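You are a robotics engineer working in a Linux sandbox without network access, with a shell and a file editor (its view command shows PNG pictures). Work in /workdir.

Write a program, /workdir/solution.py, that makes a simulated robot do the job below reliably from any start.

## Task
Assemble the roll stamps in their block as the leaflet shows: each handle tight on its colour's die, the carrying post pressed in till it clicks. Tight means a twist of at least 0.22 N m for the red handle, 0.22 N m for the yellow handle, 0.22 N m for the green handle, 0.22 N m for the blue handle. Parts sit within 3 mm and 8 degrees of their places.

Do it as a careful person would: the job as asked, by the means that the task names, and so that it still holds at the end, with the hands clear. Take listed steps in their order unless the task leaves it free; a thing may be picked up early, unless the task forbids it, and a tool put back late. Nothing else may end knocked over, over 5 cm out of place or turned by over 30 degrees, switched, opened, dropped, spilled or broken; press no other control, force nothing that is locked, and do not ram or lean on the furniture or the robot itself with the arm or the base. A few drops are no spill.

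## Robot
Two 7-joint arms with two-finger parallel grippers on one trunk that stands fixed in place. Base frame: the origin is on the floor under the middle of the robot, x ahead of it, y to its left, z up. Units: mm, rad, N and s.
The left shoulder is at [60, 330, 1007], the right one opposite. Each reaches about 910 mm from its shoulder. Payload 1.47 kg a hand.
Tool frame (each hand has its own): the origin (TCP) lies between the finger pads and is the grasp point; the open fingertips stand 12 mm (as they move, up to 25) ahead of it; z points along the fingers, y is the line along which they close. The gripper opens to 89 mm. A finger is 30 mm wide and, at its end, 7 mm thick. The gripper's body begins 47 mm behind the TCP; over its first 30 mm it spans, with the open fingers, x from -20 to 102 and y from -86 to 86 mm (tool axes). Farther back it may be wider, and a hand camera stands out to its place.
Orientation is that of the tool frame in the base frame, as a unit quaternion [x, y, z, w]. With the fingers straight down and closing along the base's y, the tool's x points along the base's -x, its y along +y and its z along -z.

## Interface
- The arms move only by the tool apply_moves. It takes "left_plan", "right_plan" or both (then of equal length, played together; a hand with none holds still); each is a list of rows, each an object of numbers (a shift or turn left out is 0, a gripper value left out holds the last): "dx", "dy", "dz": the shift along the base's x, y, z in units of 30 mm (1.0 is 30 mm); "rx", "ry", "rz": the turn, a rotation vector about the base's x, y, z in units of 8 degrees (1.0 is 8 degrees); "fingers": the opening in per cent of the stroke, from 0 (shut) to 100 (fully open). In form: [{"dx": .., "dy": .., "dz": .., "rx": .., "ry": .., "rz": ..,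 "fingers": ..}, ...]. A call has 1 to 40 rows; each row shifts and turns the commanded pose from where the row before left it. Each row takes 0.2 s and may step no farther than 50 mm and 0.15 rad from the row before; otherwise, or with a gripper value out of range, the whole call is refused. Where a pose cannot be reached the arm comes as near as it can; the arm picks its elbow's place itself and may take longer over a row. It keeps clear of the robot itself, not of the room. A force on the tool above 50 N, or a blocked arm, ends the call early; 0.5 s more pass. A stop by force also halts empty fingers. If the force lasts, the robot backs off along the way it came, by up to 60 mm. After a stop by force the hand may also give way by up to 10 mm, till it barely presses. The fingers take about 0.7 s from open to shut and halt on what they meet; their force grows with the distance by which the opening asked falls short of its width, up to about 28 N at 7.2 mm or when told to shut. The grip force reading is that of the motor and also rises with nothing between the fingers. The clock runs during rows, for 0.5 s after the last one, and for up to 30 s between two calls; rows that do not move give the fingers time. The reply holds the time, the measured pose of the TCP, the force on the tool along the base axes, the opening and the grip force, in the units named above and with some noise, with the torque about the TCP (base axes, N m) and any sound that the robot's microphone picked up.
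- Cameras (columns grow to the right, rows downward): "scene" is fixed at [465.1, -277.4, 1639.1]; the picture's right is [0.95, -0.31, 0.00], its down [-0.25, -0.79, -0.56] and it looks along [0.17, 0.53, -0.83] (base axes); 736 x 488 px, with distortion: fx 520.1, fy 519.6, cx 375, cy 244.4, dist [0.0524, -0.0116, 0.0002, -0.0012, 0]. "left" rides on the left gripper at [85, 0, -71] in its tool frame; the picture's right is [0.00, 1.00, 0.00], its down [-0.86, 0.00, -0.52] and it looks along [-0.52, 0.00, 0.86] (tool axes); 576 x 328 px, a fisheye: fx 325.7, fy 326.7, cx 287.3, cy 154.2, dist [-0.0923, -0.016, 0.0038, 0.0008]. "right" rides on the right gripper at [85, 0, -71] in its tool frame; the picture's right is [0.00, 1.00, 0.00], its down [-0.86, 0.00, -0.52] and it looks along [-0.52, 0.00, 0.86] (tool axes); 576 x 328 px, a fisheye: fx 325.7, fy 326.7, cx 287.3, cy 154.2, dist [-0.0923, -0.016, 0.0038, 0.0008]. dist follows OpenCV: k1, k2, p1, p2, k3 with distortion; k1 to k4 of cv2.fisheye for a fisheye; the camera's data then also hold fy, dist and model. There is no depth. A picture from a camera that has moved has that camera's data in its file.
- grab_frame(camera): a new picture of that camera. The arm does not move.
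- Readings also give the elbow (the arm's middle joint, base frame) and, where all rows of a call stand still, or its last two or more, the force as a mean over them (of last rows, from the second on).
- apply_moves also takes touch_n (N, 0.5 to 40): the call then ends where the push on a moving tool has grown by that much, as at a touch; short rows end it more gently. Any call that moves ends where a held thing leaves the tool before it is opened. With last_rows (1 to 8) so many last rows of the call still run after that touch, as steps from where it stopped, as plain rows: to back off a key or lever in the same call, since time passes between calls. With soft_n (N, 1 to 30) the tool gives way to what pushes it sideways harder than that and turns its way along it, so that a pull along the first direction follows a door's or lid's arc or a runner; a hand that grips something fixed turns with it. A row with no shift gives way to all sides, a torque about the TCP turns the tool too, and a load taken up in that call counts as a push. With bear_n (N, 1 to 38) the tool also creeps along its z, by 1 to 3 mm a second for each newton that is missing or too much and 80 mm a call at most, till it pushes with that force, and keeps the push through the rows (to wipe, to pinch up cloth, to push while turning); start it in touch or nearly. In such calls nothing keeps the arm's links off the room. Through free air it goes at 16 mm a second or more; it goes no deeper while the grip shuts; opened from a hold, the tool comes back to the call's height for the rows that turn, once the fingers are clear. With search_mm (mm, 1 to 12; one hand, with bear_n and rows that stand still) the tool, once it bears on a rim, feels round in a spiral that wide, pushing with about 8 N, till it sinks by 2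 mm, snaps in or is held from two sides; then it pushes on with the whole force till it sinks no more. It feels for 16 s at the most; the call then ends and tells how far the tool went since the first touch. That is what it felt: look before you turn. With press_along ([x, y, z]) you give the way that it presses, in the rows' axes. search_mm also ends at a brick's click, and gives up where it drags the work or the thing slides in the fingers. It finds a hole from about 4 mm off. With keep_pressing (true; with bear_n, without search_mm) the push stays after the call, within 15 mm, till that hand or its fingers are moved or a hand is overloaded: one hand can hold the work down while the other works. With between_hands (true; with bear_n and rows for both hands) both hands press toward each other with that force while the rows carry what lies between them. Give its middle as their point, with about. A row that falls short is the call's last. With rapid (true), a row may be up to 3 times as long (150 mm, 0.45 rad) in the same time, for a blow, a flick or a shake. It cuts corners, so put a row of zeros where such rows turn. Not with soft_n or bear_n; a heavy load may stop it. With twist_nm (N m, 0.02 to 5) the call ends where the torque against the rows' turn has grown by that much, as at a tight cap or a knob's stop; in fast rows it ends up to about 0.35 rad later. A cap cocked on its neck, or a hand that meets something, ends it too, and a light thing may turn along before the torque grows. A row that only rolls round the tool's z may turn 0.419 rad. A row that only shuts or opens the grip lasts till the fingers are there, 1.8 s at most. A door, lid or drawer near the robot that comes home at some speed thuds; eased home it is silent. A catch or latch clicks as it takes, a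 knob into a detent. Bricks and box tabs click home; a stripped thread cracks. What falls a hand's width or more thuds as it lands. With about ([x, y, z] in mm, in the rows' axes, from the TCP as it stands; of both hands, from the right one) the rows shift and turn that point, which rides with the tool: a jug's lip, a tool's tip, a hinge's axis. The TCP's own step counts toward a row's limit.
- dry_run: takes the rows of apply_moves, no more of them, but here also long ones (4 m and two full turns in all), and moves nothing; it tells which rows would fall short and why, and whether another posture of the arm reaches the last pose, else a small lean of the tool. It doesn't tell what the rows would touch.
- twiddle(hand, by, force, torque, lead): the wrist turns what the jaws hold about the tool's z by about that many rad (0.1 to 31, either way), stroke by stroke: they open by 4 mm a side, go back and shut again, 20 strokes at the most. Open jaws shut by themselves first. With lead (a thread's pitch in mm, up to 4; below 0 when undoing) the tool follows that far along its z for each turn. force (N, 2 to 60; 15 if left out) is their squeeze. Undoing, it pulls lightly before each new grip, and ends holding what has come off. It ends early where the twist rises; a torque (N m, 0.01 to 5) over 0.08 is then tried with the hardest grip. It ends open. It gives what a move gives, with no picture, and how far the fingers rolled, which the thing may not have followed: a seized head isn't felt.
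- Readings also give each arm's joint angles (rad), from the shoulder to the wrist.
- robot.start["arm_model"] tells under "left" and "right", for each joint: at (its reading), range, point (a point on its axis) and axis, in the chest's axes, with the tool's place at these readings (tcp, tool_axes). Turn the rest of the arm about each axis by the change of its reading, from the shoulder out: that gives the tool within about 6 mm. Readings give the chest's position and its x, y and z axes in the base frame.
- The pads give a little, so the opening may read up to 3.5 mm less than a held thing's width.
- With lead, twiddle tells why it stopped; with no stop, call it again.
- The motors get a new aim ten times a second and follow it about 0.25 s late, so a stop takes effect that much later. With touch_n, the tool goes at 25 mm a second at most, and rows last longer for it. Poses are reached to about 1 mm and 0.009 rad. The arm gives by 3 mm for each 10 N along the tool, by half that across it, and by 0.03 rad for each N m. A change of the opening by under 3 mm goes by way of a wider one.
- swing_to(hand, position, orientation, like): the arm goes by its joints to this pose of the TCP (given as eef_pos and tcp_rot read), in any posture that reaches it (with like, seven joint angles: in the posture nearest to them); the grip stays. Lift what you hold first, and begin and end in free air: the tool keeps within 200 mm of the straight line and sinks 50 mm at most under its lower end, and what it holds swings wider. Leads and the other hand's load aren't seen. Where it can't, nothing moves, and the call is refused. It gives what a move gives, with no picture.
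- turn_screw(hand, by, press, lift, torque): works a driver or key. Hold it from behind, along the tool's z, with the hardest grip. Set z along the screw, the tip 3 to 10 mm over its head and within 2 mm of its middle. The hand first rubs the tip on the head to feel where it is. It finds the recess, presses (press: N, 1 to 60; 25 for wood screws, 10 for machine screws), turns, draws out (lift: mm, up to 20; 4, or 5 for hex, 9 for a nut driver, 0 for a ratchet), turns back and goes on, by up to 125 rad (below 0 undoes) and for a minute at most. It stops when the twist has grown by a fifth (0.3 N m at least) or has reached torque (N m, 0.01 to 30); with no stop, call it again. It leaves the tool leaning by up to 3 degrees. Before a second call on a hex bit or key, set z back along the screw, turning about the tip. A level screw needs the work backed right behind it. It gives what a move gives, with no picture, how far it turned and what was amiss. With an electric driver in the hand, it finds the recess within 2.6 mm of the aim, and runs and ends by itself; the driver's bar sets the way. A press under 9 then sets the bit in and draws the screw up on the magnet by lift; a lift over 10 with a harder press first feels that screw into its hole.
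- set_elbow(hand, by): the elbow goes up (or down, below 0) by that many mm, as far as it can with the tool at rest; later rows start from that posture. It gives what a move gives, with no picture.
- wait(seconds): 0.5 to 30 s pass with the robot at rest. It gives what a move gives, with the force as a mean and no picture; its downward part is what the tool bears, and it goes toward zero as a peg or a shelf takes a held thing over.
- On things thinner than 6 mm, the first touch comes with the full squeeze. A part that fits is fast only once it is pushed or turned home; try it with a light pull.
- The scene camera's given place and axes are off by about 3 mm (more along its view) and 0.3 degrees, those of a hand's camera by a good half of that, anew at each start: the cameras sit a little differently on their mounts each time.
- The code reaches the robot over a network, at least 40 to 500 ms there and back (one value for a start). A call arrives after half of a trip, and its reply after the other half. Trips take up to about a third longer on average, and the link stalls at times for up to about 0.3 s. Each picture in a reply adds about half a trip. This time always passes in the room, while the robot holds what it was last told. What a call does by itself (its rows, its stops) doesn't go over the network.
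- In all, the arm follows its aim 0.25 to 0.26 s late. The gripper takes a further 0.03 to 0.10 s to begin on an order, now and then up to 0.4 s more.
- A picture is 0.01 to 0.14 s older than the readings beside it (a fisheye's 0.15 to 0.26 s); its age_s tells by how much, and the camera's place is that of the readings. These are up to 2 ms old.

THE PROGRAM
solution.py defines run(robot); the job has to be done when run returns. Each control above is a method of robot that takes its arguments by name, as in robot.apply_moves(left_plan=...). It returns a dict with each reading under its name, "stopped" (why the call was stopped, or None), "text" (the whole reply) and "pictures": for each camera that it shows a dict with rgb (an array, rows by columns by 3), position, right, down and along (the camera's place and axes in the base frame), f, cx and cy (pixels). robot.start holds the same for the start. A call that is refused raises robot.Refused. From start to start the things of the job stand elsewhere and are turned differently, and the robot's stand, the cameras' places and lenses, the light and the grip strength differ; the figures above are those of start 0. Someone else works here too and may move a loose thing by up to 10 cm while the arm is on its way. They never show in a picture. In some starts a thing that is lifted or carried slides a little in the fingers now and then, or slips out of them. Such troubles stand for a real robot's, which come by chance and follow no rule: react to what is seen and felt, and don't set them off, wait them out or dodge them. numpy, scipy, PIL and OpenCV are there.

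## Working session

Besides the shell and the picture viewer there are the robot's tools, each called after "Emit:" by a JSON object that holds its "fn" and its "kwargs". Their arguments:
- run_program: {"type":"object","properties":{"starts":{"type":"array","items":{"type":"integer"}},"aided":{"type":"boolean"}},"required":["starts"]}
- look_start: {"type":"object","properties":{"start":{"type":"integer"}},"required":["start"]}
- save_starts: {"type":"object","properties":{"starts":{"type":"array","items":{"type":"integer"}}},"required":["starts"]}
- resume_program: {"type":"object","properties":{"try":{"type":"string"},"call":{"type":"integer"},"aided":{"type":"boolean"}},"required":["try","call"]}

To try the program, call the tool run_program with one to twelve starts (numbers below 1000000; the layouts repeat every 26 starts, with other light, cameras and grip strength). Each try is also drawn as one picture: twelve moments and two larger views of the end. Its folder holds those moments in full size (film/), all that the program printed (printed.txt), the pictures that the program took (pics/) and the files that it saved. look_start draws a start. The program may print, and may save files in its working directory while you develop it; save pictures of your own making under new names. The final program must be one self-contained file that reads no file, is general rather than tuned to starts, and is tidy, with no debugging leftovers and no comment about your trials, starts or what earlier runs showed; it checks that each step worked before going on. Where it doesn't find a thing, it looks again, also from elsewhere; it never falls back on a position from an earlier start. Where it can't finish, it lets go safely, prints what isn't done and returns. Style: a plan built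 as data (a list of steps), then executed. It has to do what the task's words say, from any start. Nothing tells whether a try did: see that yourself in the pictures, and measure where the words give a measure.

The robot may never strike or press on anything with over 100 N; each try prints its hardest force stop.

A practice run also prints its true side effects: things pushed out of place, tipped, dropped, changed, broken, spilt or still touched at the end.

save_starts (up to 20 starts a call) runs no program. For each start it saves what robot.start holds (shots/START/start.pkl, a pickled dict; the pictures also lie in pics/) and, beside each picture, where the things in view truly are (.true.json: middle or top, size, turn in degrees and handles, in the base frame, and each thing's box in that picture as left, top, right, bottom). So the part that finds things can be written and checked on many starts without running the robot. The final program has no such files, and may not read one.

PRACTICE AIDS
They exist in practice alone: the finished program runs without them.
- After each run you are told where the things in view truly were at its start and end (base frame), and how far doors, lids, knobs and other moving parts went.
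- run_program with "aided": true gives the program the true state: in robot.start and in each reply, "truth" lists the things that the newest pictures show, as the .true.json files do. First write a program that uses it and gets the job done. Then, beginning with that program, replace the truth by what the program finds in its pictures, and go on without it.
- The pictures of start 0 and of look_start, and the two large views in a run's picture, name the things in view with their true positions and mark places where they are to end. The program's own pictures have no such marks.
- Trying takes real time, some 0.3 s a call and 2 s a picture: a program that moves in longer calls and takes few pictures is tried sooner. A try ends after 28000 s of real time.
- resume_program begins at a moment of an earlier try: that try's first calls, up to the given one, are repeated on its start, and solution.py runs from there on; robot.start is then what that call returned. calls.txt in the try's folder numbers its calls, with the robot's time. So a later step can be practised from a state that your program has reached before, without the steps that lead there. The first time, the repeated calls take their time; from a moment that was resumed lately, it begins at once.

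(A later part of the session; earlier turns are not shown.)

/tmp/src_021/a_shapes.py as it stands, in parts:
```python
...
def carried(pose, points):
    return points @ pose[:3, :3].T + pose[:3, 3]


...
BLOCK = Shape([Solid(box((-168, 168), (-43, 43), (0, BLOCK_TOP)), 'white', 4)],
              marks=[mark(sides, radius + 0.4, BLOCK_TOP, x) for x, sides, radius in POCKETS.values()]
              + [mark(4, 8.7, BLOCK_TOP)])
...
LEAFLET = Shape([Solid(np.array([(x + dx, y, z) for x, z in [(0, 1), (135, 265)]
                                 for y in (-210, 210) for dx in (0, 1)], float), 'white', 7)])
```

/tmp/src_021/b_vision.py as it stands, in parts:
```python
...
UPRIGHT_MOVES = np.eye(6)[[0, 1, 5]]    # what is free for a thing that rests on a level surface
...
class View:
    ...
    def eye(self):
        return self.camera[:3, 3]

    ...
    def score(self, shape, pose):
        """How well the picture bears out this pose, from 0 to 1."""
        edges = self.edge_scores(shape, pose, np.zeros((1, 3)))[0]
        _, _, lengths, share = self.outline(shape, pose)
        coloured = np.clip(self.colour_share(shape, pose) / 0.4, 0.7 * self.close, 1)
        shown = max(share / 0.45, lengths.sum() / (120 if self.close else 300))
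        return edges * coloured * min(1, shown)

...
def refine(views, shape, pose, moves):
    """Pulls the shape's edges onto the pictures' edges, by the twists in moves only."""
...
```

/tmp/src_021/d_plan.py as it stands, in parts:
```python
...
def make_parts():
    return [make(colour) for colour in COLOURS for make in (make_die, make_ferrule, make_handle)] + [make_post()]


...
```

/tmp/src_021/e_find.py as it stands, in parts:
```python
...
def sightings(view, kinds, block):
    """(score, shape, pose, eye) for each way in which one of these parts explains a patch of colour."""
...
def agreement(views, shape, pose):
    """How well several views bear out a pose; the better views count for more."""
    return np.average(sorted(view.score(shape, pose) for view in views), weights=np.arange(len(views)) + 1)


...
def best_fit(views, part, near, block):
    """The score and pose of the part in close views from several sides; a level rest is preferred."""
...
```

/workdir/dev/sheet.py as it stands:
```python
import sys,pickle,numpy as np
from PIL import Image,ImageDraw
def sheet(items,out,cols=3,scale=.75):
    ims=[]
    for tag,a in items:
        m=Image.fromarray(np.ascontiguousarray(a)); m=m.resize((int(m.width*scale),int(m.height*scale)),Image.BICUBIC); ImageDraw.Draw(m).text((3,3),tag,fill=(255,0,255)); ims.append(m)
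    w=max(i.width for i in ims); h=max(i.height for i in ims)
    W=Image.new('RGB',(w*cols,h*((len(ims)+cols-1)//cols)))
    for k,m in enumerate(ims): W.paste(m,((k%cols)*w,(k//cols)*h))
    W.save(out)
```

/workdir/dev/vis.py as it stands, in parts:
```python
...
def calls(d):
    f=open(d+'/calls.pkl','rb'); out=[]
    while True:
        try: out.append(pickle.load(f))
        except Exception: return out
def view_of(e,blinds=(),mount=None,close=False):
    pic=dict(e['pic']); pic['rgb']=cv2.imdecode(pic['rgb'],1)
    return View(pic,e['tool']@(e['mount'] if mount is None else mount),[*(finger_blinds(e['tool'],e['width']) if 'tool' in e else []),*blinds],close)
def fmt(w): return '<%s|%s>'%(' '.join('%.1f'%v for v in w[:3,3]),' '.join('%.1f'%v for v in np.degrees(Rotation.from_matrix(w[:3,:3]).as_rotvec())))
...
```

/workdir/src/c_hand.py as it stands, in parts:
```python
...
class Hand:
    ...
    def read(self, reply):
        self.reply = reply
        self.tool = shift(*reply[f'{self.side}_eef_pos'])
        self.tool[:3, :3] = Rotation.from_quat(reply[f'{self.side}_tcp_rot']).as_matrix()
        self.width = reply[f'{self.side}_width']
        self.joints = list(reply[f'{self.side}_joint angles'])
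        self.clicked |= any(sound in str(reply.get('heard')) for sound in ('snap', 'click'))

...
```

View /workdir/pics/show.png

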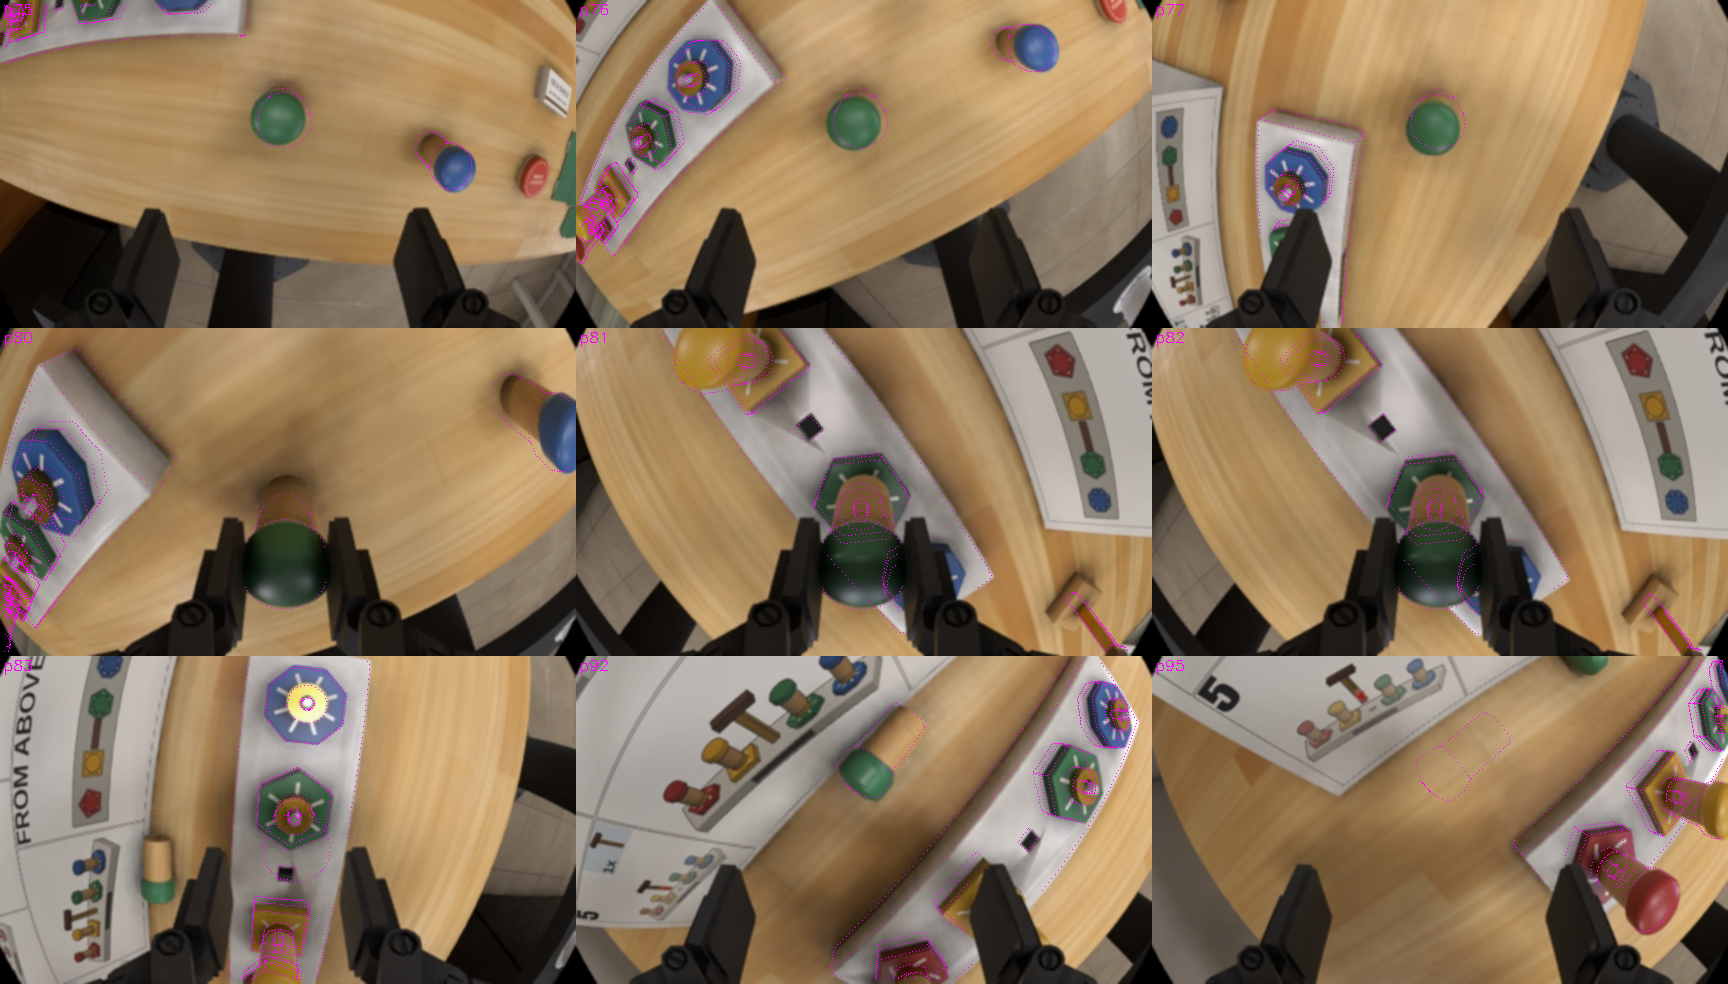

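```bash
cd /workdir && cat > dev/t21.py <<'E'
exec(open('/workdir/dev/vis.py').read())
# t21.py run part p1 p2 p3 : all candidates of best_fit
d,name=sys.argv[1:3]; want=[int(a) for a in sys.argv[3:]]
pics=[(n,rep,e) for n,nm,kw,rep,e in calls(d) if nm=='grab_frame']
P={p.name:p for p in make_parts()}; part=P[name]; shape=part.shape
views=[view_of(pics[k-1][2]) for k in want]; e=pics[want[0]-1][2]; block=e['block']
known=[(s,block) for s in BLOCK.solids]+[(s,e['leaflet']) for s in LEAFLET.solids]+[(s,p) for n,(p,_) in e['parts'].items() if p is not None and n!=name for s in P[n].shape.solids]
for v in views: v.known=known; print('eye',v.eye.round(0),'look',v.camera[:3,2].round(2))
near=carried(e['parts'][name][0],shape.middle)
level=[s[2] for v in views for s in sightings(v,[part],block)]
for p in level:
    q=refine(views,shape,p,UPRIGHT_MOVES); print('level',fmt(p),fmt(q),[round(v.score(shape,q),2) for v in views],round(agreement(views,shape,q),2))
    q=refine(views,shape,refine(views,shape,q,np.eye(6)),np.eye(6)); print('  free',fmt(q),[round(v.score(shape,q),2) for v in views],round(agreement(views,shape,q),2))
s,p=best_fit(views,part,near,block); print(s,fmt(p),[round(v.score(shape,p),2) for v in views])
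E
python3 dev/t21.py runs/021_start109 'green handle' 75 76 77; grep -h "calibrated" runs/021_start109/log.txt; grep -H " locate " runs/021_*/log.txt runs/020_*/log.txt | cut -c6-170
```

```text
eye [700.  -7. 988.] look [-0.36 -0.07 -0.93]
eye [693. -44. 989.] look [-0.32  0.18 -0.93]
eye [665. -68. 988.] look [-0.13  0.34 -0.93]
level <646.9 -10.8 740.0|0.0 0.0 -1.1> <647.0 -10.4 740.0|0.0 0.0 -0.6> [np.float64(0.81), np.float64(0.79), np.float64(0.74)] 0.79
  free <648.1 -10.8 742.9|-0.0 -0.3 0.9> [np.float64(0.79), np.float64(0.78), np.float64(0.75)] 0.78
level <647.0 -10.4 740.0|0.0 0.0 1.5> <647.0 -10.4 740.0|0.0 0.0 2.7> [np.float64(0.81), np.float64(0.8), np.float64(0.74)] 0.79
  free <647.6 -9.9 742.8|1.1 0.2 1.6> [np.float64(0.81), np.float64(0.77), np.float64(0.76)] 0.79
level <647.3 -9.4 740.0|0.0 0.0 -0.5> <647.0 -10.3 740.0|0.0 0.0 -0.9> [np.float64(0.81), np.float64(0.78), np.float64(0.74)] 0.79
  free <648.1 -10.5 742.9|0.4 -0.3 1.1> [np.float64(0.8), np.float64(0.77), np.float64(0.75)] 0.78
0.807204852886916 <637.6 -3.3 744.1|8.6 12.3 -3.7> [np.float64(0.86), np.float64(0.89), np.float64(0.87)]
28 74s p12 calibrated 6 [0.79 0.72 0.63 0.90 0.76 0.80] <724.1 195.3 740.0|0.0 0.0 -84.8> <0.3 -0.8 -4.7|-0.2 0.3 0.1>
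021_start101/log.txt:55 127s p22 locate red die [791.28 432.13 753.25] left 3 0.77 <792.3 433.8 740.0|0.0 0.0 19.3>
021_start104/log.txt:75 167s p28 locate yellow die [545.77 456.72 753.25] left 3 0.75 <545.7 456.9 740.0|0.0 0.0 12.2>
021_start105/log.txt:159 309s p54 locate green ferrule [631.08 153.74 745.00] left 3 0.85 <631.5 154.2 740.0|0.0 0.0 -0.7>
021_start106/log.txt:58 135s p23 locate red die [677.70 406.45 753.25] left 3 0.75 <676.4 407.1 740.0|0.0 0.0 57.6>
021_start108/log.txt:55 156s p22 locate red die [652.67 502.13 753.25] left 3 0.76 <652.8 503.3 740.0|0.0 0.0 51.9>
021_start109/log.txt:288 638s p77 locate green handle [645.98 -14.92 790.65] left 3 0.81 <637.6 -3.3 744.1|8.6 12.3 -3.7>
021_start109/log.txt:332 720s p92 locate green handle [835.17 247.22 758.11] left 3 0.79 <837.4 196.4 752.8|-67.9 62.8 75.4>
021_start109/log.txt:344 755s p95 locate green handle [823.09 381.23 758.11] left 3 0.57 <837.2 264.3 796.6|113.4 110.1 -28.3>
021_start109/log.txt:356 790s p98 locate green handle [794.03 368.66 751.87] left 3 0.61 <839.3 191.4 752.8|-66.8 63.6 74.2>
021_start109/log.txt:368 824s p101 locate green handle [830.20 376.57 758.11] left 3 0.59 <839.2 189.2 752.8|-66.9 63.5 74.3>
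021_start109/log.txt:380 856s p104 locate green handle [829.48 374.36 758.11] left 3 0.54 <838.6 170.7 752.8|-66.8 63.6 74.1>
021_start109/log.txt:392 888s p107 locate green handle [829.62 355.84 758.11] left 3 0.57 <837.8 169.6 752.8|-64.8 64.8 72.0>
021_start109/log.txt:404 921s p110 locate green handle [837.80 355.00 758.11] left 3 0.55 <831.7 157.4 752.8|-63.4 65.8 70.4>
021_start110/log.txt:121 264s p43 locate red ferrule [599.44 238.37 745.00] left 3 0.83 <600.0 238.7 740.0|0.0 0.0 -2.7>
021_start110/log.txt:127 279s p46 locate blue die [618.79 276.34 753.25] left 3 0.79 <619.5 276.8 740.0|0.0 0.0 18.8>
021_start110/log.txt:299 683s p93 locate yellow handle [579.18 37.05 758.11] left 3 0.76 <627.0 23.4 752.8|-113.1 13.9 125.6>
020_start18/log.txt:151 275s p53 locate yellow ferrule [613.81 128.89 745.00] left 3 0.86 <614.3 129.8 740.0|0.0 0.0 1.2>
020_start18/log.txt:203 369s p70 locate blue ferrule [605.00 240.00 745.04] left 3 0.85 <606.4 239.1 740.0|0.0 0.0 -0.2>
020_start18/log.txt:273 500s p95 locate red handle [764.99 282.90 822.65] left 3 0.76 <749.9 301.3 799.0|0.0 0.0 -89.2>
020_start18/log.txt:445 996s p117 locate blue handle [704.68 -107.49 758.11] left 3 0.74 <718.7 -57.1 752.8|75.8 57.2 -84.1>
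020_start18/log.txt:568 1289s p138 locate post [759.69 -55.14 857.00] left 3 0.79 <759.9 -54.5 740.0|0.0 0.0 -3.1>
020_start19/log.txt:66 133s p24 locate yellow die [655.00 200.00 753.31] left 3 0.79 <656.7 199.3 740.0|0.0 0.0 75.5>
020_start19/log.txt:176 324s p62 locate yellow ferrule [629.73 49.66 745.00] left 3 0.88 <627.6 48.4 740.0|0.0 0.0 1.1>
020_start19/log.txt:239 432s p84 locate blue ferrule [633.36 127.07 745.00] left 3 0.88 <632.9 127.9 740.0|0.0 0.0 0.9>
020_start19/log.txt:287 520s p101 locate red handle [672.26 -158.96 758.11] left 3 0.78 <682.3 -111.1 752.8|74.7 58.0 -82.9>
020_start19/log.txt:344 645s p119 locate red handle [791.54 295.49 790.65] left 3 0.75 <755.4 332.6 799.0|-0.0 -0.0 -94.3>
020_start19/log.txt:494 1102s p142 locate blue handle [869.65 133.08 869.16] left 3 0.15 <938.4 176.1 831.3|-18.9 -97.1 -6.0>
020_start19/log.txt:500 1117s p145 locate blue handle [655.50 -28.20 790.65] left 3 0.00 <729.6 78.5 799.0|-0.0 -0.0 -93.4>
020_start19/log.txt:522 1174s p154 locate blue handle [911.75 194.52 782.92] left 3 0.22 <913.2 229.7 758.2|44.4 -7.9 2.9>
020_start19/log.txt:528 1188s p157 locate blue handle [887.17 208.14 830.70] left 3 0.05 <909.0 255.0 841.2|81.9 -25.0 5.4>
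020_start19/log.txt:534 1203s p160 locate blue handle [655.50 -28.20 790.65] left 3 0.00 <729.6 79.9 799.0|-0.0 -0.0 -94.5>
020_start19/log.txt:558 1250s p169 locate blue handle [869.60 134.12 868.80] left 3 0.12 <731.2 79.2 799.0|-0.0 -0.0 -93.9>
020_start19/log.txt:564 1265s p172 locate blue handle [655.50 -28.20 790.65] left 3 0.00 <730.9 77.4 799.0|-0.0 -0.0 -93.1>
020_start19/log.txt:586 1325s p181 locate blue handle [911.11 194.81 784.40] left 3 0.26 <950.3 192.6 794.2|-1.4 -88.8 1.2>
020_start19/log.txt:592 1340s p184 locate blue handle [890.56 201.78 827.77] left 3 0.26 <910.6 243.2 789.3|66.1 -8.9 -4.5>
020_start19/log.txt:598 1354s p187 locate blue handle [655.50 -28.20 790.65] left 3 0.00 <730.7 76.9 799.0|-0.0 -0.0 -98.8>
020_start19/log.txt:622 1403s p196 locate blue handle [869.00 132.13 870.02] left 3 0.13 <899.9 237.5 857.5|123.9 -13.4 -1.8>
020_start19/log.txt:628 1417s p199 locate blue handle [655.50 -28.20 790.65] left 3 0.00 <730.8 78.1 799.0|-0.0 -0.0 -95.6>
020_start19/log.txt:650 1473s p208 locate blue handle [911.75 194.39 781.24] left 3 0.21 <948.8 187.9 802.3|-22.4 -105.5 -2.8>
020_start19/log.txt:656 1488s p211 locate blue handle [883.42 208.51 837.20] left 3 0.04 <933.5 178.9 861.7|-45.3 -95.5 3.0>
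020_start19/log.txt:662 1503s p214 locate blue handle [655.50 -28.20 790.65] left 3 0.00 <730.5 77.2 799.0|-0.0 -0.0 -99.1>
020_start19/log.txt:686 1551s p223 locate blue handle [869.11 133.48 867.81] left 3 0.16 <731.2 78.9 799.0|-0.0 -0.0 -93.8>
020_start19/log.txt:692 1566s p226 locate blue handle [655.50 -28.20 790.65] left 3 0.00 <731.1 77.6 799.0|-0.0 -0.0 -94.9>
020_start19/log.txt:714 1626s p235 locate blue handle [883.38 206.01 841.79] left 3 0.04 <907.3 255.6 846.2|87.2 -23.7 6.5>
020_start19/log.txt:720 1640s p238 locate blue handle [869.11 133.48 867.81] left 3 0.13 <731.2 79.2 799.0|-0.0 -0.0 -94.6>
020_start19/log.txt:726 1656s p241 locate blue handle [655.50 -28.20 790.65] left 3 0.00 <731.0 77.1 799.0|-0.0 -0.0 -95.1>
020_start19/log.txt:750 1705s p250 locate blue handle [870.07 132.52 868.83] left 3 0.12 <731.6 79.2 799.0|-0.0 -0.0 -94.6>
020_start19/log.txt:756 1720s p253 locate blue handle [655.50 -28.20 790.65] left 3 0.00 <730.6 77.6 799.0|-0.0 -0.0 -97.8>
020_start19/log.txt:778 1775s p262 locate blue handle [890.74 202.22 828.38] left 3 0.05 <906.0 239.4 807.7|48.5 -9.6 -3.0>
020_start19/log.txt:784 1790s p265 locate blue handle [870.07 132.52 868.83] left 3 0.12 <731.7 79.1 799.0|-0.0 -0.0 -94.3>
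020_start19/log.txt:790 1804s p268 locate blue handle [655.50 -28.20 790.65] left 3 0.00 <730.9 77.4 799.0|-0.0 -0.0 -95.3>
020_start19/log.txt:814 1852s p277 locate blue handle [869.68 132.56 869.27] left 3 0.15 <731.0 79.4 799.0|-0.0 -0.0 -95.5>
020_start19/log.txt:820 1866s p280 locate blue handle [655.50 -28.20 790.65] left 3 0.00 <730.1 78.3 799.0|-0.0 -0.0 -94.2>
020_start19/log.txt:842 1924s p289 locate blue handle [913.03 191.70 780.25] left 3 0.10 <942.3 195.1 813.9|20.5 -130.2 -9.1>
020_start19/log.txt:848 1937s p292 locate blue handle [884.65 208.61 836.55] left 3 0.05 <907.4 254.9 845.8|85.3 -25.2 5.4>
020_start19/log.txt:854 1952s p295 locate blue handle [655.50 -28.20 790.65] left 3 0.00 <730.6 77.9 799.0|-0.0 -0.0 -94.6>
020_start19/log.txt:878 2002s p304 locate blue handle [869.25 133.74 869.88] left 3 0.14 <731.2 78.9 799.0|-0.0 -0.0 -94.1>
020_start19/log.txt:884 2017s p307 locate blue handle [655.50 -28.20 790.65] left 3 0.00 <730.7 77.8 799.0|-0.0 -0.0 -96.7>
020_start19/log.txt:906 2077s p316 locate blue handle [911.41 191.10 783.93] left 3 0.22 <908.9 161.1 761.1|-47.6 1.7 6.6>
020_start19/log.txt:912 2091s p319 locate blue handle [887.98 203.81 830.79] left 3 0.03 <903.0 237.1 824.0|61.7 -11.4 -1.9>
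020_start19/log.txt:918 2106s p322 locate blue handle [655.50 -28.20 790.65] left 3 0.00 <730.7 78.4 799.0|-0.0 -0.0 -95.2>
020_start20/log.txt:149 290s p53 locate blue die [572.62 439.66 753.25] left 3 0.77 <572.9 439.8 740.0|0.0 0.0 37.7>
020_start20/log.txt:185 362s p65 locate blue die [630.91 333.59 753.25] left 3 0.77 <631.1 334.2 740.0|0.0 0.0 16.1>
020_start20/log.txt:248 479s p87 locate yellow ferrule [617.12 134.19 745.00] left 3 0.86 <617.5 134.4 740.0|0.0 0.0 -1.9>
020_start20/log.txt:329 632s p114 locate red handle [776.40 -147.12 758.11] left 3 0.77 <741.3 -183.1 752.8|-34.1 78.9 37.9>
020_start20/log.txt:345 689s p117 locate red handle [714.15 -211.97 758.11] left 3 0.76 <735.7 -213.0 752.8|-35.8 78.4 39.8>
020_start20/log.txt:406 830s p135 locate red handle [650.46 37.68 790.65] left 3 0.81 <642.9 43.9 742.2|5.3 8.4 0.2>
020_start20/log.txt:497 1089s p156 locate yellow handle [767.90 235.12 822.65] left 3 0.79 <752.9 260.0 799.0|0.0 0.0 -82.5>
020_start20/log.txt:698 1638s p180 locate post [731.11 -33.75 857.00] left 3 0.88 <728.8 -34.4 740.0|0.0 0.0 20.5>
020_start21/log.txt:125 235s p44 locate red ferrule [602.07 234.01 745.00] left 3 0.85 <602.3 234.3 740.0|0.0 0.0 -0.4>
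020_start21/log.txt:162 299s p56 locate yellow ferrule [615.00 330.00 745.08] left 3 0.85 <616.4 329.4 740.0|0.0 0.0 -1.0>
020_start21/log.txt:258 475s p89 locate red handle [643.53 -127.46 790.65] left 3 0.91 <642.5 -126.2 740.0|0.0 0.0 -0.0>
020_start21/log.txt:297 562s p103 locate red handle [638.54 -302.25 751.87] left 3 0.48 <631.1 -290.8 740.0|0.0 0.0 -3.5>
020_start21/log.txt:303 578s p106 locate red handle [719.23 300.33 846.56] left 3 0.72 <718.7 305.5 799.0|0.0 0.0 -79.8>
020_start21/log.txt:531 1226s p133 locate post [830.16 -71.37 857.00] left 3 0.80 <828.4 -70.2 746.0|0.0 0.0 166.9>
020_start22/log.txt:136 271s p48 locate yellow ferrule [614.16 188.88 745.00] left 3 0.86 <614.3 189.0 740.0|0.0 0.0 1.1>
020_start22/log.txt:175 346s p60 locate yellow ferrule [613.97 190.49 745.00] left 3 0.85 <613.8 190.3 740.0|0.0 0.0 -0.7>
020_start22/log.txt:288 561s p94 locate red handle [707.04 309.73 822.65] left 3 0.75 <698.6 296.0 799.0|0.0 0.0 -79.6>
020_start22/log.txt:348 746s p106 locate yellow handle [610.96 54.35 751.87] left 3 0.77 <584.3 21.9 752.8|-39.9 77.0 44.4>
020_start22/log.txt:399 856s p121 locate yellow handle [579.91 186.62 790.65] left 3 0.77 <580.9 187.4 740.0|0.0 0.0 1.9>
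020_start22/log.txt:589 1391s p148 locate post [839.25 -107.67 748.07] left 3 0.80 <725.6 -83.6 746.0|9.7 88.6 -9.9>
020_start23/log.txt:141 251s p48 locate yellow ferrule [615.00 310.00 745.05] left 3 0.86 <615.7 309.3 740.0|0.0 0.0 -2.5>
020_start23/log.txt:221 386s p76 locate blue ferrule [575.27 114.14 745.00] left 3 0.85 <576.9 114.7 740.0|0.0 0.0 -1.8>
020_start23/log.txt:357 740s p103 locate green handle [508.92 9.13 758.11] left 3 0.77 <545.5 -25.9 752.8|-94.6 39.4 105.1>
020_start23/log.txt:476 1015s p126 locate blue handle [785.52 88.17 822.65] left 3 0.81 <771.3 70.1 799.0|0.0 0.0 -79.9>
020_start23/log.txt:564 1222s p138 locate post [812.53 15.15 748.07] left 3 0.79 <781.2 -94.6 746.0|-57.0 75.1 58.0>
020_start3/log.txt:79 189s p29 locate yellow die [702.97 505.99 753.25] left 3 0.75 <702.9 505.7 740.0|0.0 0.0 22.9>
020_start3/log.txt:185 406s p64 locate yellow ferrule [551.87 196.05 745.00] left 3 0.85 <552.3 196.3 740.0|0.0 0.0 -2.0>
020_start3/log.txt:218 477s p76 locate yellow ferrule [550.80 202.24 745.00] left 3 0.86 <550.5 202.0 740.0|0.0 0.0 -1.4>
020_start3/log.txt:285 614s p99 locate blue ferrule [586.34 41.43 745.00] left 3 0.86 <584.6 43.4 740.0|0.0 0.0 0.8>
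020_start3/log.txt:409 971s p129 locate yellow handle [716.91 247.01 822.65] left 3 0.68 <706.5 216.2 799.0|0.0 0.0 -78.4>
020_start3/log.txt:469 1165s p141 locate green handle [726.76 -67.24 790.65] left 3 0.88 <727.6 -63.1 740.0|0.0 0.0 -2.7>
020_start3/log.txt:538 1390s p154 locate blue handle [585.00 190.00 790.71] left 3 0.79 <585.6 191.2 740.0|0.0 0.0 -0.0>
020_start3/log.txt:651 1690s p177 locate post [842.93 -100.10 857.00] left 3 0.73 <842.2 -96.4 740.0|0.0 0.0 -4.8>
020_start8/log.txt:140 266s p48 locate yellow ferrule [585.00 280.00 745.03] left 3 0.86 <586.9 280.5 740.0|0.0 0.0 -0.7>
020_start8/log.txt:188 359s p66 locate yellow ferrule [583.93 281.86 745.00] left 3 0.87 <584.4 281.4 740.0|0.0 0.0 -0.7>
020_start8/log.txt:236 447s p83 locate green ferrule [578.42 98.09 745.00] left 3 0.85 <578.2 97.9 740.0|0.0 0.0 -0.5>
020_start8/log.txt:360 744s p114 locate yellow handle [898.51 64.54 852.35] left 3 0.07 <905.3 66.3 857.4|-76.5 20.7 3.0>
020_start8/log.txt:366 762s p117 locate yellow handle [944.79 103.48 781.78] left 3 0.00 <730.1 237.1 799.0|0.0 0.0 -79.9>
020_start8/log.txt:372 777s p120 locate yellow handle [635.40 116.90 790.65] left 3 0.00 <731.1 232.7 799.0|0.0 0.0 -77.3>
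020_start8/log.txt:394 844s p129 locate yellow handle [945.71 109.59 786.74] left 3 0.00 <730.5 235.9 799.0|0.0 0.0 -79.6>
020_start8/log.txt:400 863s p132 locate yellow handle [955.49 75.07 759.72] left 3 0.02 <944.8 133.4 814.3|118.9 -25.6 -1.0>
020_start8/log.txt:406 879s p135 locate yellow handle [635.40 116.90 790.65] left 3 0.02 <524.1 202.8 885.5|30.2 120.5 -1.9>
020_start8/log.txt:430 932s p144 locate yellow handle [500.13 377.50 758.26] left 3 0.05 <510.4 355.2 820.2|-92.8 0.4 2.5>
020_start8/log.txt:436 950s p147 locate yellow handle [893.72 -21.48 821.93] left 3 0.14 <957.2 -27.2 818.0|-20.0 -115.3 -11.2>
020_start8/log.txt:442 965s p150 locate yellow handle [635.40 116.90 790.65] left 3 0.00 <730.8 232.7 799.0|0.0 0.0 -80.3>
020_start8/log.txt:464 1030s p159 locate yellow handle [946.18 109.97 786.10] left 3 0.00 <731.2 235.5 799.0|0.0 0.0 -80.0>
020_start8/log.txt:470 1048s p162 locate yellow handle [891.54 -20.16 822.59] left 3 0.08 <961.2 -18.3 810.7|11.7 -107.3 -0.5>
020_start8/log.txt:476 1063s p165 locate yellow handle [635.40 116.90 790.65] left 3 0.00 <730.6 232.8 799.0|0.0 0.0 -81.4>
020_start8/log.txt:500 1116s p174 locate yellow handle [945.21 103.99 781.95] left 3 0.00 <731.2 237.3 799.0|0.0 0.0 -79.9>
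020_start8/log.txt:506 1133s p177 locate yellow handle [957.13 117.83 755.60] left 3 0.00 <731.9 237.5 799.0|0.0 0.0 -79.6>
020_start8/log.txt:512 1148s p180 locate yellow handle [635.40 116.90 790.65] left 3 0.00 <730.9 232.4 799.0|0.0 0.0 -77.8>
020_start8/log.txt:534 1214s p189 locate yellow handle [946.09 108.61 785.06] left 3 0.00 <731.4 234.7 799.0|0.0 0.0 -79.9>
020_start8/log.txt:540 1232s p192 locate yellow handle [956.42 74.13 757.99] left 3 0.00 <731.2 234.8 799.0|0.0 0.0 -80.0>
020_start8/log.txt:546 1248s p195 locate yellow handle [635.40 116.90 790.65] left 3 0.00 <731.2 232.6 799.0|0.0 0.0 -81.3>
020_start8/log.txt:570 1301s p204 locate yellow handle [945.05 103.91 782.15] left 3 0.00 <730.4 237.0 799.0|0.0 0.0 -79.9>
020_start8/log.txt:576 1318s p207 locate yellow handle [956.80 117.75 755.64] left 3 0.00 <731.8 237.5 799.0|0.0 0.0 -79.3>
020_start8/log.txt:582 1334s p210 locate yellow handle [635.40 116.90 790.65] left 3 0.00 <731.1 233.2 799.0|0.0 0.0 -80.5>
020_start8/log.txt:604 1398s p219 locate yellow handle [946.12 107.87 784.25] left 3 0.00 <731.8 235.0 799.0|0.0 0.0 -79.9>
020_start8/log.txt:612 1426s p222 locate yellow handle [933.75 -65.44 744.98] right 3 0.07 <735.3 224.6 799.0|0.0 0.0 -79.9>
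020_start8/log.txt:620 1448s p225 locate yellow handle [635.40 116.90 790.65] left 3 0.00 <730.7 232.2 799.0|0.0 0.0 -79.8>
020_start8/log.txt:644 1499s p234 locate yellow handle [501.63 378.14 762.01] left 3 0.11 <525.3 463.0 853.6|90.1 1.6 -3.5>
020_start8/log.txt:650 1515s p237 locate yellow handle [945.11 103.95 782.16] left 3 0.00 <730.4 237.0 799.0|0.0 0.0 -79.9>
020_start8/log.txt:656 1531s p240 locate yellow handle [635.40 116.90 790.65] left 3 0.00 <730.5 233.2 799.0|0.0 0.0 -78.4>
020_start8/log.txt:678 1597s p249 locate yellow handle [945.91 108.81 786.06] left 3 0.00 <732.3 237.2 799.0|0.0 0.0 -79.9>
020_start8/log.txt:684 1614s p252 locate yellow handle [881.45 36.27 854.80] left 3 0.02 <918.8 -13.2 898.7|-20.6 -134.9 1.0>
020_start8/log.txt:690 1631s p255 locate yellow handle [635.40 116.90 790.65] left 3 0.00 <730.6 233.8 799.0|0.0 0.0 -79.9>
020_start8/log.txt:714 1685s p264 locate yellow handle [945.00 104.32 781.81] left 3 0.00 <730.7 237.2 799.0|0.0 0.0 -79.9>
020_start8/log.txt:720 1703s p267 locate yellow handle [956.68 117.66 756.33] left 3 0.00 <731.6 237.6 799.0|0.0 0.0 -79.7>
020_start8/log.txt:726 1719s p270 locate yellow handle [635.40 116.90 790.65] left 3 0.00 <731.0 233.6 799.0|0.0 0.0 -80.8>
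020_start8/log.txt:748 1787s p279 locate yellow handle [946.53 109.03 783.89] left 3 0.00 <733.1 237.1 799.0|0.0 0.0 -79.9>
020_start8/log.txt:756 1814s p282 locate yellow handle [932.46 -64.41 743.01] right 3 0.02 <734.6 227.1 799.0|0.0 0.0 -80.1>
020_start8/log.txt:764 1835s p285 locate yellow handle [635.40 116.90 790.65] left 3 0.00 <731.3 233.6 799.0|0.0 0.0 -78.8>
020_start8/log.txt:788 1887s p294 locate yellow handle [499.88 378.36 758.54] left 3 0.12 <527.3 462.3 862.1|105.3 -8.5 -1.7>
020_start8/log.txt:794 1905s p297 locate yellow handle [945.25 103.72 782.49] left 3 0.00 <730.6 237.3 799.0|0.0 0.0 -79.9>
020_start8/log.txt:800 1921s p300 locate yellow handle [635.40 116.90 790.65] left 3 0.00 <730.6 232.4 799.0|0.0 0.0 -80.9>
020_start8/log.txt:822 1986s p309 locate yellow handle [945.68 107.60 784.43] left 3 0.00 <730.2 237.0 799.0|0.0 0.0 -79.9>
020_start8/log.txt:828 2003s p312 locate yellow handle [882.06 35.68 854.07] left 3 0.05 <916.6 -22.8 900.5|-26.1 -131.4 4.5>
020_start8/log.txt:834 2020s p315 locate yellow handle [635.40 116.90 790.65] left 3 0.00 <730.7 233.4 799.0|0.0 0.0 -81.1>
```

```bash
cd /workdir && cat dev/rep.py; python3 dev/rep.py runs/021_start109 333 338 | cut -c1-330; python3 dev/rep.py runs/021_start109 369 374 | cut -c1-330; python3 dev/t12.py 'runs/020_*' 2>&1 | tail -20 | cut -c1-220; cat dev/t12.py
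```

```text
exec(open('/workdir/dev/vis.py').read())
C=calls(sys.argv[1])
for n,name,kw,rep,e in C:
    if int(sys.argv[2])<=n<=int(sys.argv[3]) and name!='grab_frame':
        h=kw.get('hand') or ('left' if 'left_plan' in kw else 'right'); T=tool_of(rep,h); _,sp,b=arm_state(h,T)
        t=rep['text']; i=t.find('out of reach')
        print(n,name[:5],h[0],len(kw.get(h+'_plan',[])),{k:v for k,v in kw.items() if k.endswith(('_n','_mm','_nm'))},T[:3,3].round(1),'yaw%d lean%d sp%.0f b%.2f'%(yaw_of(T),angle(T[:3,2],-Z),sp,b),'w%.0f'%rep[h+'_width'],np.round(rep[h+'_joint angles'],2),rep[h+'_contact_force'],t[max(0,i-60):i+130].replace('\n',' ') if i>=0 else '')
333 apply l 10 {} [833.3 246.6 827.9] yaw-6 lean25 sp45 b0.55 w0 [ 0.28  0.99 -0.28  1.14  0.36  0.61 -0.19] [0.1, 0.6, 0.6] 
334 apply l 1 {} [833.2 246.5 827.9] yaw-6 lean25 sp45 b0.55 w0 [ 0.28  0.99 -0.28  1.14  0.36  0.61 -0.19] [-0.5, 0.5, 0.1] 
335 apply l 17 {'touch_n': 3} [835.6 245.1 801.5] yaw-6 lean25 sp43 b0.52 w0 [ 0.27  1.04 -0.26  1.12  0.36  0.58 -0.19] [0.0, -0.4, 0.4] 
336 apply l 28 {'bear_n': 4} [822.6 380.4 768.5] yaw-5 lean24 sp54 b0.45 w0 [ 0.04  1.03 -0.16  1.21  0.4   0.5  -0.44] [0.2, -2.2, 4.5] 
337 swing l 0 {} [822.5 381.2 768.6] yaw-5 lean24 sp54 b0.45 w0 [ 0.04  1.03 -0.16  1.21  0.4   0.5  -0.44] [0.5, -1.7, 3.2] 
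338 apply l 3 {} [821.7 380.1 798.4] yaw-5 lean24 sp57 b0.48 w0 [ 0.04  0.97 -0.18  1.23  0.39  0.54 -0.42] [-0.5, 0.0, -0.2] 
369 apply l 9 {} [837.6 237.6 827.3] yaw-6 lean24 sp39 b0.58 w0 [ 0.25  1.01 -0.22  1.09  0.27  0.63 -0.13] [0.8, -0.1, 0.3] 
370 apply l 1 {} [837.7 237.6 827.8] yaw-6 lean24 sp39 b0.58 w0 [ 0.25  1.01 -0.22  1.09  0.27  0.63 -0.13] [0.0, -0.6, -0.6] 
371 apply l 17 {'touch_n': 3} [838.1 240.7 801.6] yaw-6 lean24 sp39 b0.54 w0 [ 0.24  1.05 -0.2   1.09  0.28  0.59 -0.14] [-0.4, -0.2, 0.8] 
372 apply l 28 {'bear_n': 4} [829.9 372.  768.4] yaw-6 lean25 sp48 b0.46 w0 [ 0.    1.05 -0.1   1.17  0.31  0.5  -0.39] [-0.4, -3.5, 5.9] 
373 swing l 0 {} [829.5 373.2 768.3] yaw-6 lean25 sp48 b0.46 w0 [ 0.    1.05 -0.1   1.17  0.31  0.5  -0.38] [0.7, -2.2, 2.9] 
374 apply l 3 {} [829.9 372.2 798.4] yaw-6 lean25 sp50 b0.50 w0 [ 0.01  1.   -0.11  1.18  0.3   0.55 -0.37] [-0.8, -0.4, 0.0] 
Traceback (most recent call last):
  File "/workdir/dev/t12.py", line 4, in <module>
    C=calls(d); L=open(d+'/log.txt').read().split('\n')
  File "<string>", line 23, in calls
FileNotFoundError: [Errno 2] No such file or directory: 'runs/020_*/calls.pkl'
exec(open('/workdir/dev/vis.py').read())
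import re
for d in sys.argv[1:]:
    C=calls(d); L=open(d+'/log.txt').read().split('\n')
    for l in L:
        m=re.match(r'(\d+) \S+ p(\d+) drag (.*) (left|right) <(.*?)\|(.*?)> <(.*?)\|',l)
        if not m: continue
        n0=int(m[1]); name=m[3]; side=m[4]; a,b=(np.array(m[k].split(),float) for k in (5,7)); rv=np.radians(np.array(m[6].split(),float))
        seq=[c for c in C if c[0]>n0]; low=next(c for c in seq if 'touch_n' in c[2]); bear=next(c for c in seq if 'bear_n' in c[2])
        before=[c for c in C if c[0]<=n0 and c[1]=='grab_frame'][-1]; after=[c for c in seq if c[1]=='grab_frame'][:3]
        key=lambda t: name.split()[-1] in t['name'] and ('ferrule' in name or 'post' in name or name.split()[0] in t['name'])
        tb=min([t for c in [c for c in C if c[0]<=n0 and c[1]=='grab_frame'][-3:] for t in c[3].get('truth',[]) if key(t)],key=lambda t:np.linalg.norm(t['centre']-a),default=None)
        ta=min([t for c in after for t in c[3].get('truth',[]) if key(t)],key=lambda t:np.linalg.norm(t['centre']-(a+b)/2),default=None)
        print(d[-2:],name,side[0],'lean%d'%angle(Rotation.from_rotvec(rv).as_matrix()[:,2],-Z),'plan',(b-a)[:2].round(),'touch dz%.1f%s'%(low[3][side+'_eef_pos'][2]-a[2],'' if low[3]['stopped'] else ' NO'),'end dz%.1f'%(bear[3][side+'_eef_pos'][2]-a[2]),
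              tb and 'from %s t%s'%(np.round(tb['centre']).astype(int),tb.get('tilt')),tb and ta and 'moved %s t%s'%((np.array(ta['centre'])-tb['centre'])[:2],ta.get('tilt')))
```

```bash
cd /workdir && python3 dev/t12.py $(grep -l " drag " runs/*/log.txt | xargs -n1 dirname) 2>&1 | cut -c1-220; python3 dev/show.py runs/021_start109 90 91 93 110; python3 - <<'E'
exec(open('/workdir/dev/vis.py').read())
for n,name,kw,rep,e in calls('/workdir/runs/021_start109'):
    if n in (335,336): print(rep['text'][:900]); print()
E
```

```text
18 red ferrule l lean35 plan [-103.   87.] touch dz0.1 end dz-34.7 from [726 269 777] t0 moved [-28.  26.] t90
18 green handle r lean15 plan [-69. -58.] touch dz-1.7 NO end dz-31.6 from [682  -3 756] t84 moved [-13.   1.] t84
18 blue handle l lean34 plan [-69. -58.] touch dz-1.9 NO end dz-30.2 from [779 -15 756] t84 moved [-22.  -3.] t84
18 blue handle r lean25 plan [-69. -58.] touch dz-0.6 NO end dz-34.0 from [757 -18 755] t84 moved [-4.  0.] t84
18 blue handle r lean25 plan [-69. -58.] touch dz-0.6 end dz-34.1 from [753 -18 755] t84 moved [-4. -2.] t84
18 blue handle r lean24 plan [-127.  -46.] touch dz-0.9 NO end dz-33.9 from [749 -20 755] t84 moved [-6.  5.] t84
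18 blue handle r lean25 plan [-135.    0.] touch dz-0.6 NO end dz-0.7 from [743 -15 755] t84 moved [-133.    1.] t84
19 red ferrule l lean54 plan [-84.  31.] touch dz-0.2 end dz-0.2 from [691 259 745] t0 moved [-84.  31.] t0
19 red handle l lean34 plan [-8. 44.] touch dz-1.9 NO end dz-8.9 from [673 -47 755] t84 moved [2. 9.] t84
19 red handle l lean45 plan [-42.  15.] touch dz-2.1 NO end dz-9.9 from [675 -38 756] t84 moved [-1. 13.] t84
19 red handle r lean15 plan [-45.   0.] touch dz-1.9 NO end dz-12.5 from [674 -25 756] t84 moved [-4. 12.] t84
19 red handle r lean15 plan [-45.   0.] touch dz-1.7 NO end dz-13.0 from [678 -23 756] t84 moved [-3. 11.] t84
21 red die l lean44 plan [-69.  58.] touch dz-0.5 end dz-45.5 from [912 413 756] t137 moved [ 1. -1.] t137
21 red die l lean45 plan [-69.  58.] touch dz-0.4 end dz-46.1 from [913 412 756] t137 moved [ 1. -2.] t137
21 red die l lean44 plan [-69.  58.] touch dz-1.2 NO end dz-37.5 from [914 410 756] t137 moved [-8.  6.] t137
21 green die l lean24 plan [-23. 133.] touch dz-0.1 end dz-0.3 from [807 269 765] t90 moved [-23. 133.] t90
21 green die l lean15 plan [-69.  58.] touch dz-0.2 NO end dz-18.9 from [784 402 765] t90 moved [-10.  19.] t90
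21 green die l lean14 plan [-69.  58.] touch dz-0.1 end dz-3.0 from [774 421 765] t90 moved [-40.  43.] t90
21 green die l lean15 plan [-85.  31.] touch dz-0.2 end dz-20.6 from [734 464 765] t90 moved [-17.   8.] t0
21 green handle l lean14 plan [-85. -31.] touch dz-1.6 end dz-18.1 from [697   5 756] t84 moved [-27. -27.] t84
21 blue handle r lean14 plan [-69.  58.] touch dz-1.7 NO end dz-35.0 from [ 747 -105  756] t84 moved [-20.   2.] t84
21 blue handle r lean15 plan [-69.  58.] touch dz-0.5 end dz-33.8 from [ 727 -103  755] t84 moved [-15.   0.] t84
21 blue handle l lean34 plan [-103.   87.] touch dz-0.6 end dz-0.6 from [ 712 -103  755] t84 moved [-103.   86.] t84
22 yellow ferrule r lean64 plan [-85. -31.] touch dz-0.2 end dz-0.1 from [670 153 745] t0 moved [-83. -30.] t0
23 red ferrule l lean55 plan [-68. 117.] touch dz-0.1 end dz-0.1 from [669 279 745] t0 moved [-68. 117.] t0
20 red handle r lean25 plan [-62. -66.] touch dz-0.7 end dz-24.2 from [ 762 -161  756] t84 moved [ -7. -29.] t84
09 green handle l lean24 plan [-10. 135.] touch dz-1.8 end dz-34.8 from [835 226 756] t84 moved [ 2. -2.] t84
09 green handle l lean24 plan [-42. 128.] touch dz-7.8 NO end dz-62.5 from [837 224 756] t84 moved [0. 0.] t84
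09 green handle l lean25 plan [ -7. 135.] touch dz-1.7 end dz-35.0 from [837 224 756] t84 moved [-1. -4.] t84
09 green handle l lean25 plan [ -7. 135.] touch dz-1.7 end dz-34.9 from [836 220 755] t84 moved [  1. -17.] t84
09 green handle l lean25 plan [ -7. 135.] touch dz-1.6 end dz-35.0 from [837 203 756] t84 moved [-1. -2.] t84
09 green handle l lean25 plan [  0. 135.] touch dz-1.6 end dz-35.0 from [836 201 756] t84 moved [ -4. -12.] t84
clock: 739.8
left_eef_pos: [835.6, 245.1, 801.5]
left_tcp_rot: [0.974, -0.054, 0.218, 0.013]
left_contact_force: [0.0, -0.4, 0.4]
left_ft_torque: [-0.01, 0.0, -0.01]
left_width: 0.3
left_gripper_force: 22.3
left_joint angles: [0.271, 1.042, -0.262, 1.117, 0.363, 0.578, -0.187]
left_elbow: [332.0, 267.5, 1111.5]
right_eef_pos: [500.2, -428.8, 1060.1]
right_tcp_rot: [1.0, 0.001, -0.001, 0.001]
right_contact_force: [-0.7, 0.3, -0.5]
right_ft_torque: [0.0, -0.01, 0.02]
right_width: 88.8
right_gripper_force: 0.0
right_joint angles: [-0.218, -0.096, -0.002, 1.88, -0.003, 1.36, -0.222]
right_elbow: [85.8, -334.3, 1304.7]
left joints allow a turn about the tool's z of: [3.316, -3.491]
chest position: [0.0, -0.0, 1006.8]
chest axes: [[1.0, 0.0, 0.0], [0.0, 1.0, 0.0], [0.0, 0.0, 1.0]]
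stopped in row 17 (left hand): the force on the tool changed by as much as was asked; the commanded pose now lies 

clock: 746.0
left_eef_pos: [822.6, 380.4, 768.5]
left_tcp_rot: [0.975, -0.05, 0.215, 0.01]
left_contact_force: [0.2, -2.2, 4.5]
left_ft_torque: [-0.05, -0.01, 0.01]
left_width: 0.3
left_gripper_force: 22.5
left_joint angles: [0.035, 1.033, -0.162, 1.21, 0.4, 0.501, -0.435]
left_elbow: [338.6, 329.1, 1111.7]
right_eef_pos: [500.1, -428.9, 1060.1]
right_tcp_rot: [1.0, 0.001, -0.001, 0.001]
right_contact_force: [-0.3, -0.8, -0.5]
right_ft_torque: [-0.02, 0.03, -0.01]
right_width: 88.8
right_gripper_force: 0.0
right_joint angles: [-0.218, -0.096, -0.002, 1.88, -0.003, 1.36, -0.222]
right_elbow: [85.8, -334.3, 1304.7]
left joints allow a turn about the tool's z of: [3.142, -3.665]
chest position: [-0.1, -0.1, 1006.8]
chest axes: [[1.0, 0.0, 0.0001], [0.0, 1.0, 0.0001], [-0.0001, -0.0001, 1.0]]
```

```bash
cd /workdir && for s in 104 105 106 101 108; do echo == $s; grep -B6 "TROUBLE" runs/021_start$s/log.txt | cut -c1-170; done; python3 - <<'E'
exec(open('/workdir/dev/vis.py').read())
for s,a,b,key in [(104,15,21,'yellow die'),(105,42,47,'ferrule'),(106,12,16,'red die')]:
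    k=0
    for n,name,kw,rep,e in calls('/workdir/runs/021_start%d'%s):
        if name=='grab_frame':
            k+=1
            if a<=k<=b: print(s,k,n,[(t['centre'],t.get('yaw')) for t in rep.get('truth',[]) if key.split()[0] in t['name'] and key.split()[-1] in t['name'] and t['centre'][2]<770])
E
```

```text
== 104
41 103s p16 sunk 7.50 <-0.5 0.1 -7.5|0.1 -0.1 -0.2>
44 105s p17 seated red die 0.71 <0.4 -0.1 0.0|0.0 0.0 -0.4>
44 105s p17 STEP place_part yellow die
44 105s p17 plan yellow die left [0 44.97 0] seat <590.6 545.4 777.8|177.9 27.4 0.0> <725.5 250.0 760.0|0.0 0.0 4.1>
46 109s p18 sight yellow die 0.75 <-0.4 -0.3 0.0|0.0 0.0 0.5>
48 111s p19 sight yellow die 0.06 <3.6 -0.3 0.0|0.0 0.0 5.9>
51 117s p19 TROUBLE the fingers did not get hold of the yellow die
== 105
123 248s p42 sunk -0.10 <-0.4 -1.4 0.1|0.0 0.3 -0.0>
126 251s p43 seated yellow ferrule 0.70 <0.3 1.3 0.0|0.0 0.0 -0.0>
126 251s p43 STEP place_part green ferrule
126 251s p43 plan green ferrule left [0 25 5] seat <573.1 97.6 768.1|172.4 -46.3 7.5> <724.8 109.4 784.0|-0.0 0.0 -28.3>
128 256s p44 sight green ferrule 0.88 <-1.2 0.7 0.0|-0.0 -0.0 0.0>
130 258s p45 sight green ferrule 0.04 <2.9 -3.0 0.0|-0.0 -0.0 0.0>
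133 264s p45 TROUBLE the fingers did not get hold of the green ferrule
== 106
16 30s p6 STEP calibrate_camera
28 78s p12 calibrated 6 [0.85 0.92 0.88 0.89 0.89 0.77] <752.7 201.3 740.0|-0.0 -0.0 -93.4> <-1.1 -0.1 2.2|-0.1 0.2 0.1>
28 78s p12 STEP place_part red die
28 78s p12 plan red die left [180 52.46 5] seat <688.3 458.3 777.9|-175.5 -34.5 -7.7> <760.2 328.6 760.0|0.0 0.0 -165.4>
30 86s p13 sight red die 0.74 <0.9 -1.1 0.0|0.0 -0.0 -1.5>
32 88s p14 sight red die 0.06 <3.9 -1.1 0.0|0.0 -0.0 -5.4>
34 92s p14 TROUBLE the fingers met something on their way to the red die
== 101
16 28s p6 assigned green die 0.71 <894.5 379.1 740.0|0.0 0.0 44.4>
16 28s p6 STEP calibrate_camera
28 75s p12 calibrated 6 [0.83 0.83 0.90 0.90 0.81 0.79] <746.6 195.4 740.0|0.0 0.0 -78.8> <-1.2 0.3 -4.3|-0.2 0.2 -0.1>
28 75s p12 STEP place_part red die
28 75s p12 plan red die left [0 52.46 0] seat <718.3 453.3 776.7|177.0 33.0 0.0> <721.8 320.4 760.0|0.0 0.0 -6.8>
30 82s p13 sight red die 0.06 <-2.5 2.4 0.0|0.0 0.0 -1.4>
31 83s p13 TROUBLE the red die is not where it was seen
== 108
16 37s p6 assigned green die 0.76 <855.9 445.4 740.0|0.0 0.0 8.5>
16 37s p6 STEP calibrate_camera
28 91s p12 calibrated 6 [0.88 0.88 0.91 0.92 0.91 0.88] <728.7 199.7 740.0|-0.0 -0.0 -102.0> <-1.2 -0.2 -3.2|0.3 -0.0 0.0>
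28 91s p12 STEP place_part red die
28 91s p12 plan red die left [180 52.46 5] seat <677.9 442.3 777.9|-175.3 -35.4 -7.7> <755.3 324.4 760.0|-0.0 0.0 -174.0>
30 99s p13 sight red die 0.08 <-2.4 -8.5 0.0|0.0 -0.0 -5.3>
31 102s p13 TROUBLE the red die is not where it was seen
104 15 35 [([591.0, 545.0, 761.0], -72.0)]
104 16 38 [([591.0, 545.0, 761.0], -72.0)]
104 17 44 [([591.0, 545.0, 761.0], -72.0)]
104 18 46 [([591.0, 545.0, 761.0], -72.0)]
104 19 48 [([546.0, 457.0, 761.0], -78.0)]
104 20 57 [([546.0, 457.0, 761.0], -78.0)]
104 21 59 [([546.0, 457.0, 761.0], -78.0)]
105 42 120 [([634.0, 205.0, 745.0], -16.0), ([574.0, 98.0, 745.0], 32.0)]
105 43 126 [([634.0, 205.0, 745.0], -16.0), ([574.0, 98.0, 745.0], 32.0)]
105 44 128 [([634.0, 205.0, 745.0], -16.0), ([574.0, 98.0, 745.0], 32.0)]
105 45 130 [([634.0, 205.0, 745.0], -16.0), ([631.0, 154.0, 745.0], 29.0)]
105 46 139 [([634.0, 205.0, 745.0], -16.0), ([631.0, 154.0, 745.0], 29.0)]
105 47 141 [([634.0, 205.0, 745.0], -16.0), ([631.0, 154.0, 745.0], 29.0)]
106 12 28 [([690.0, 462.0, 761.0], -87.0)]
106 13 30 [([690.0, 462.0, 761.0], -87.0)]
106 14 32 [([680.0, 407.0, 761.0], -87.0)]
106 15 40 [([680.0, 407.0, 761.0], -87.0)]
106 16 42 [([680.0, 407.0, 761.0], -87.0)]
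```

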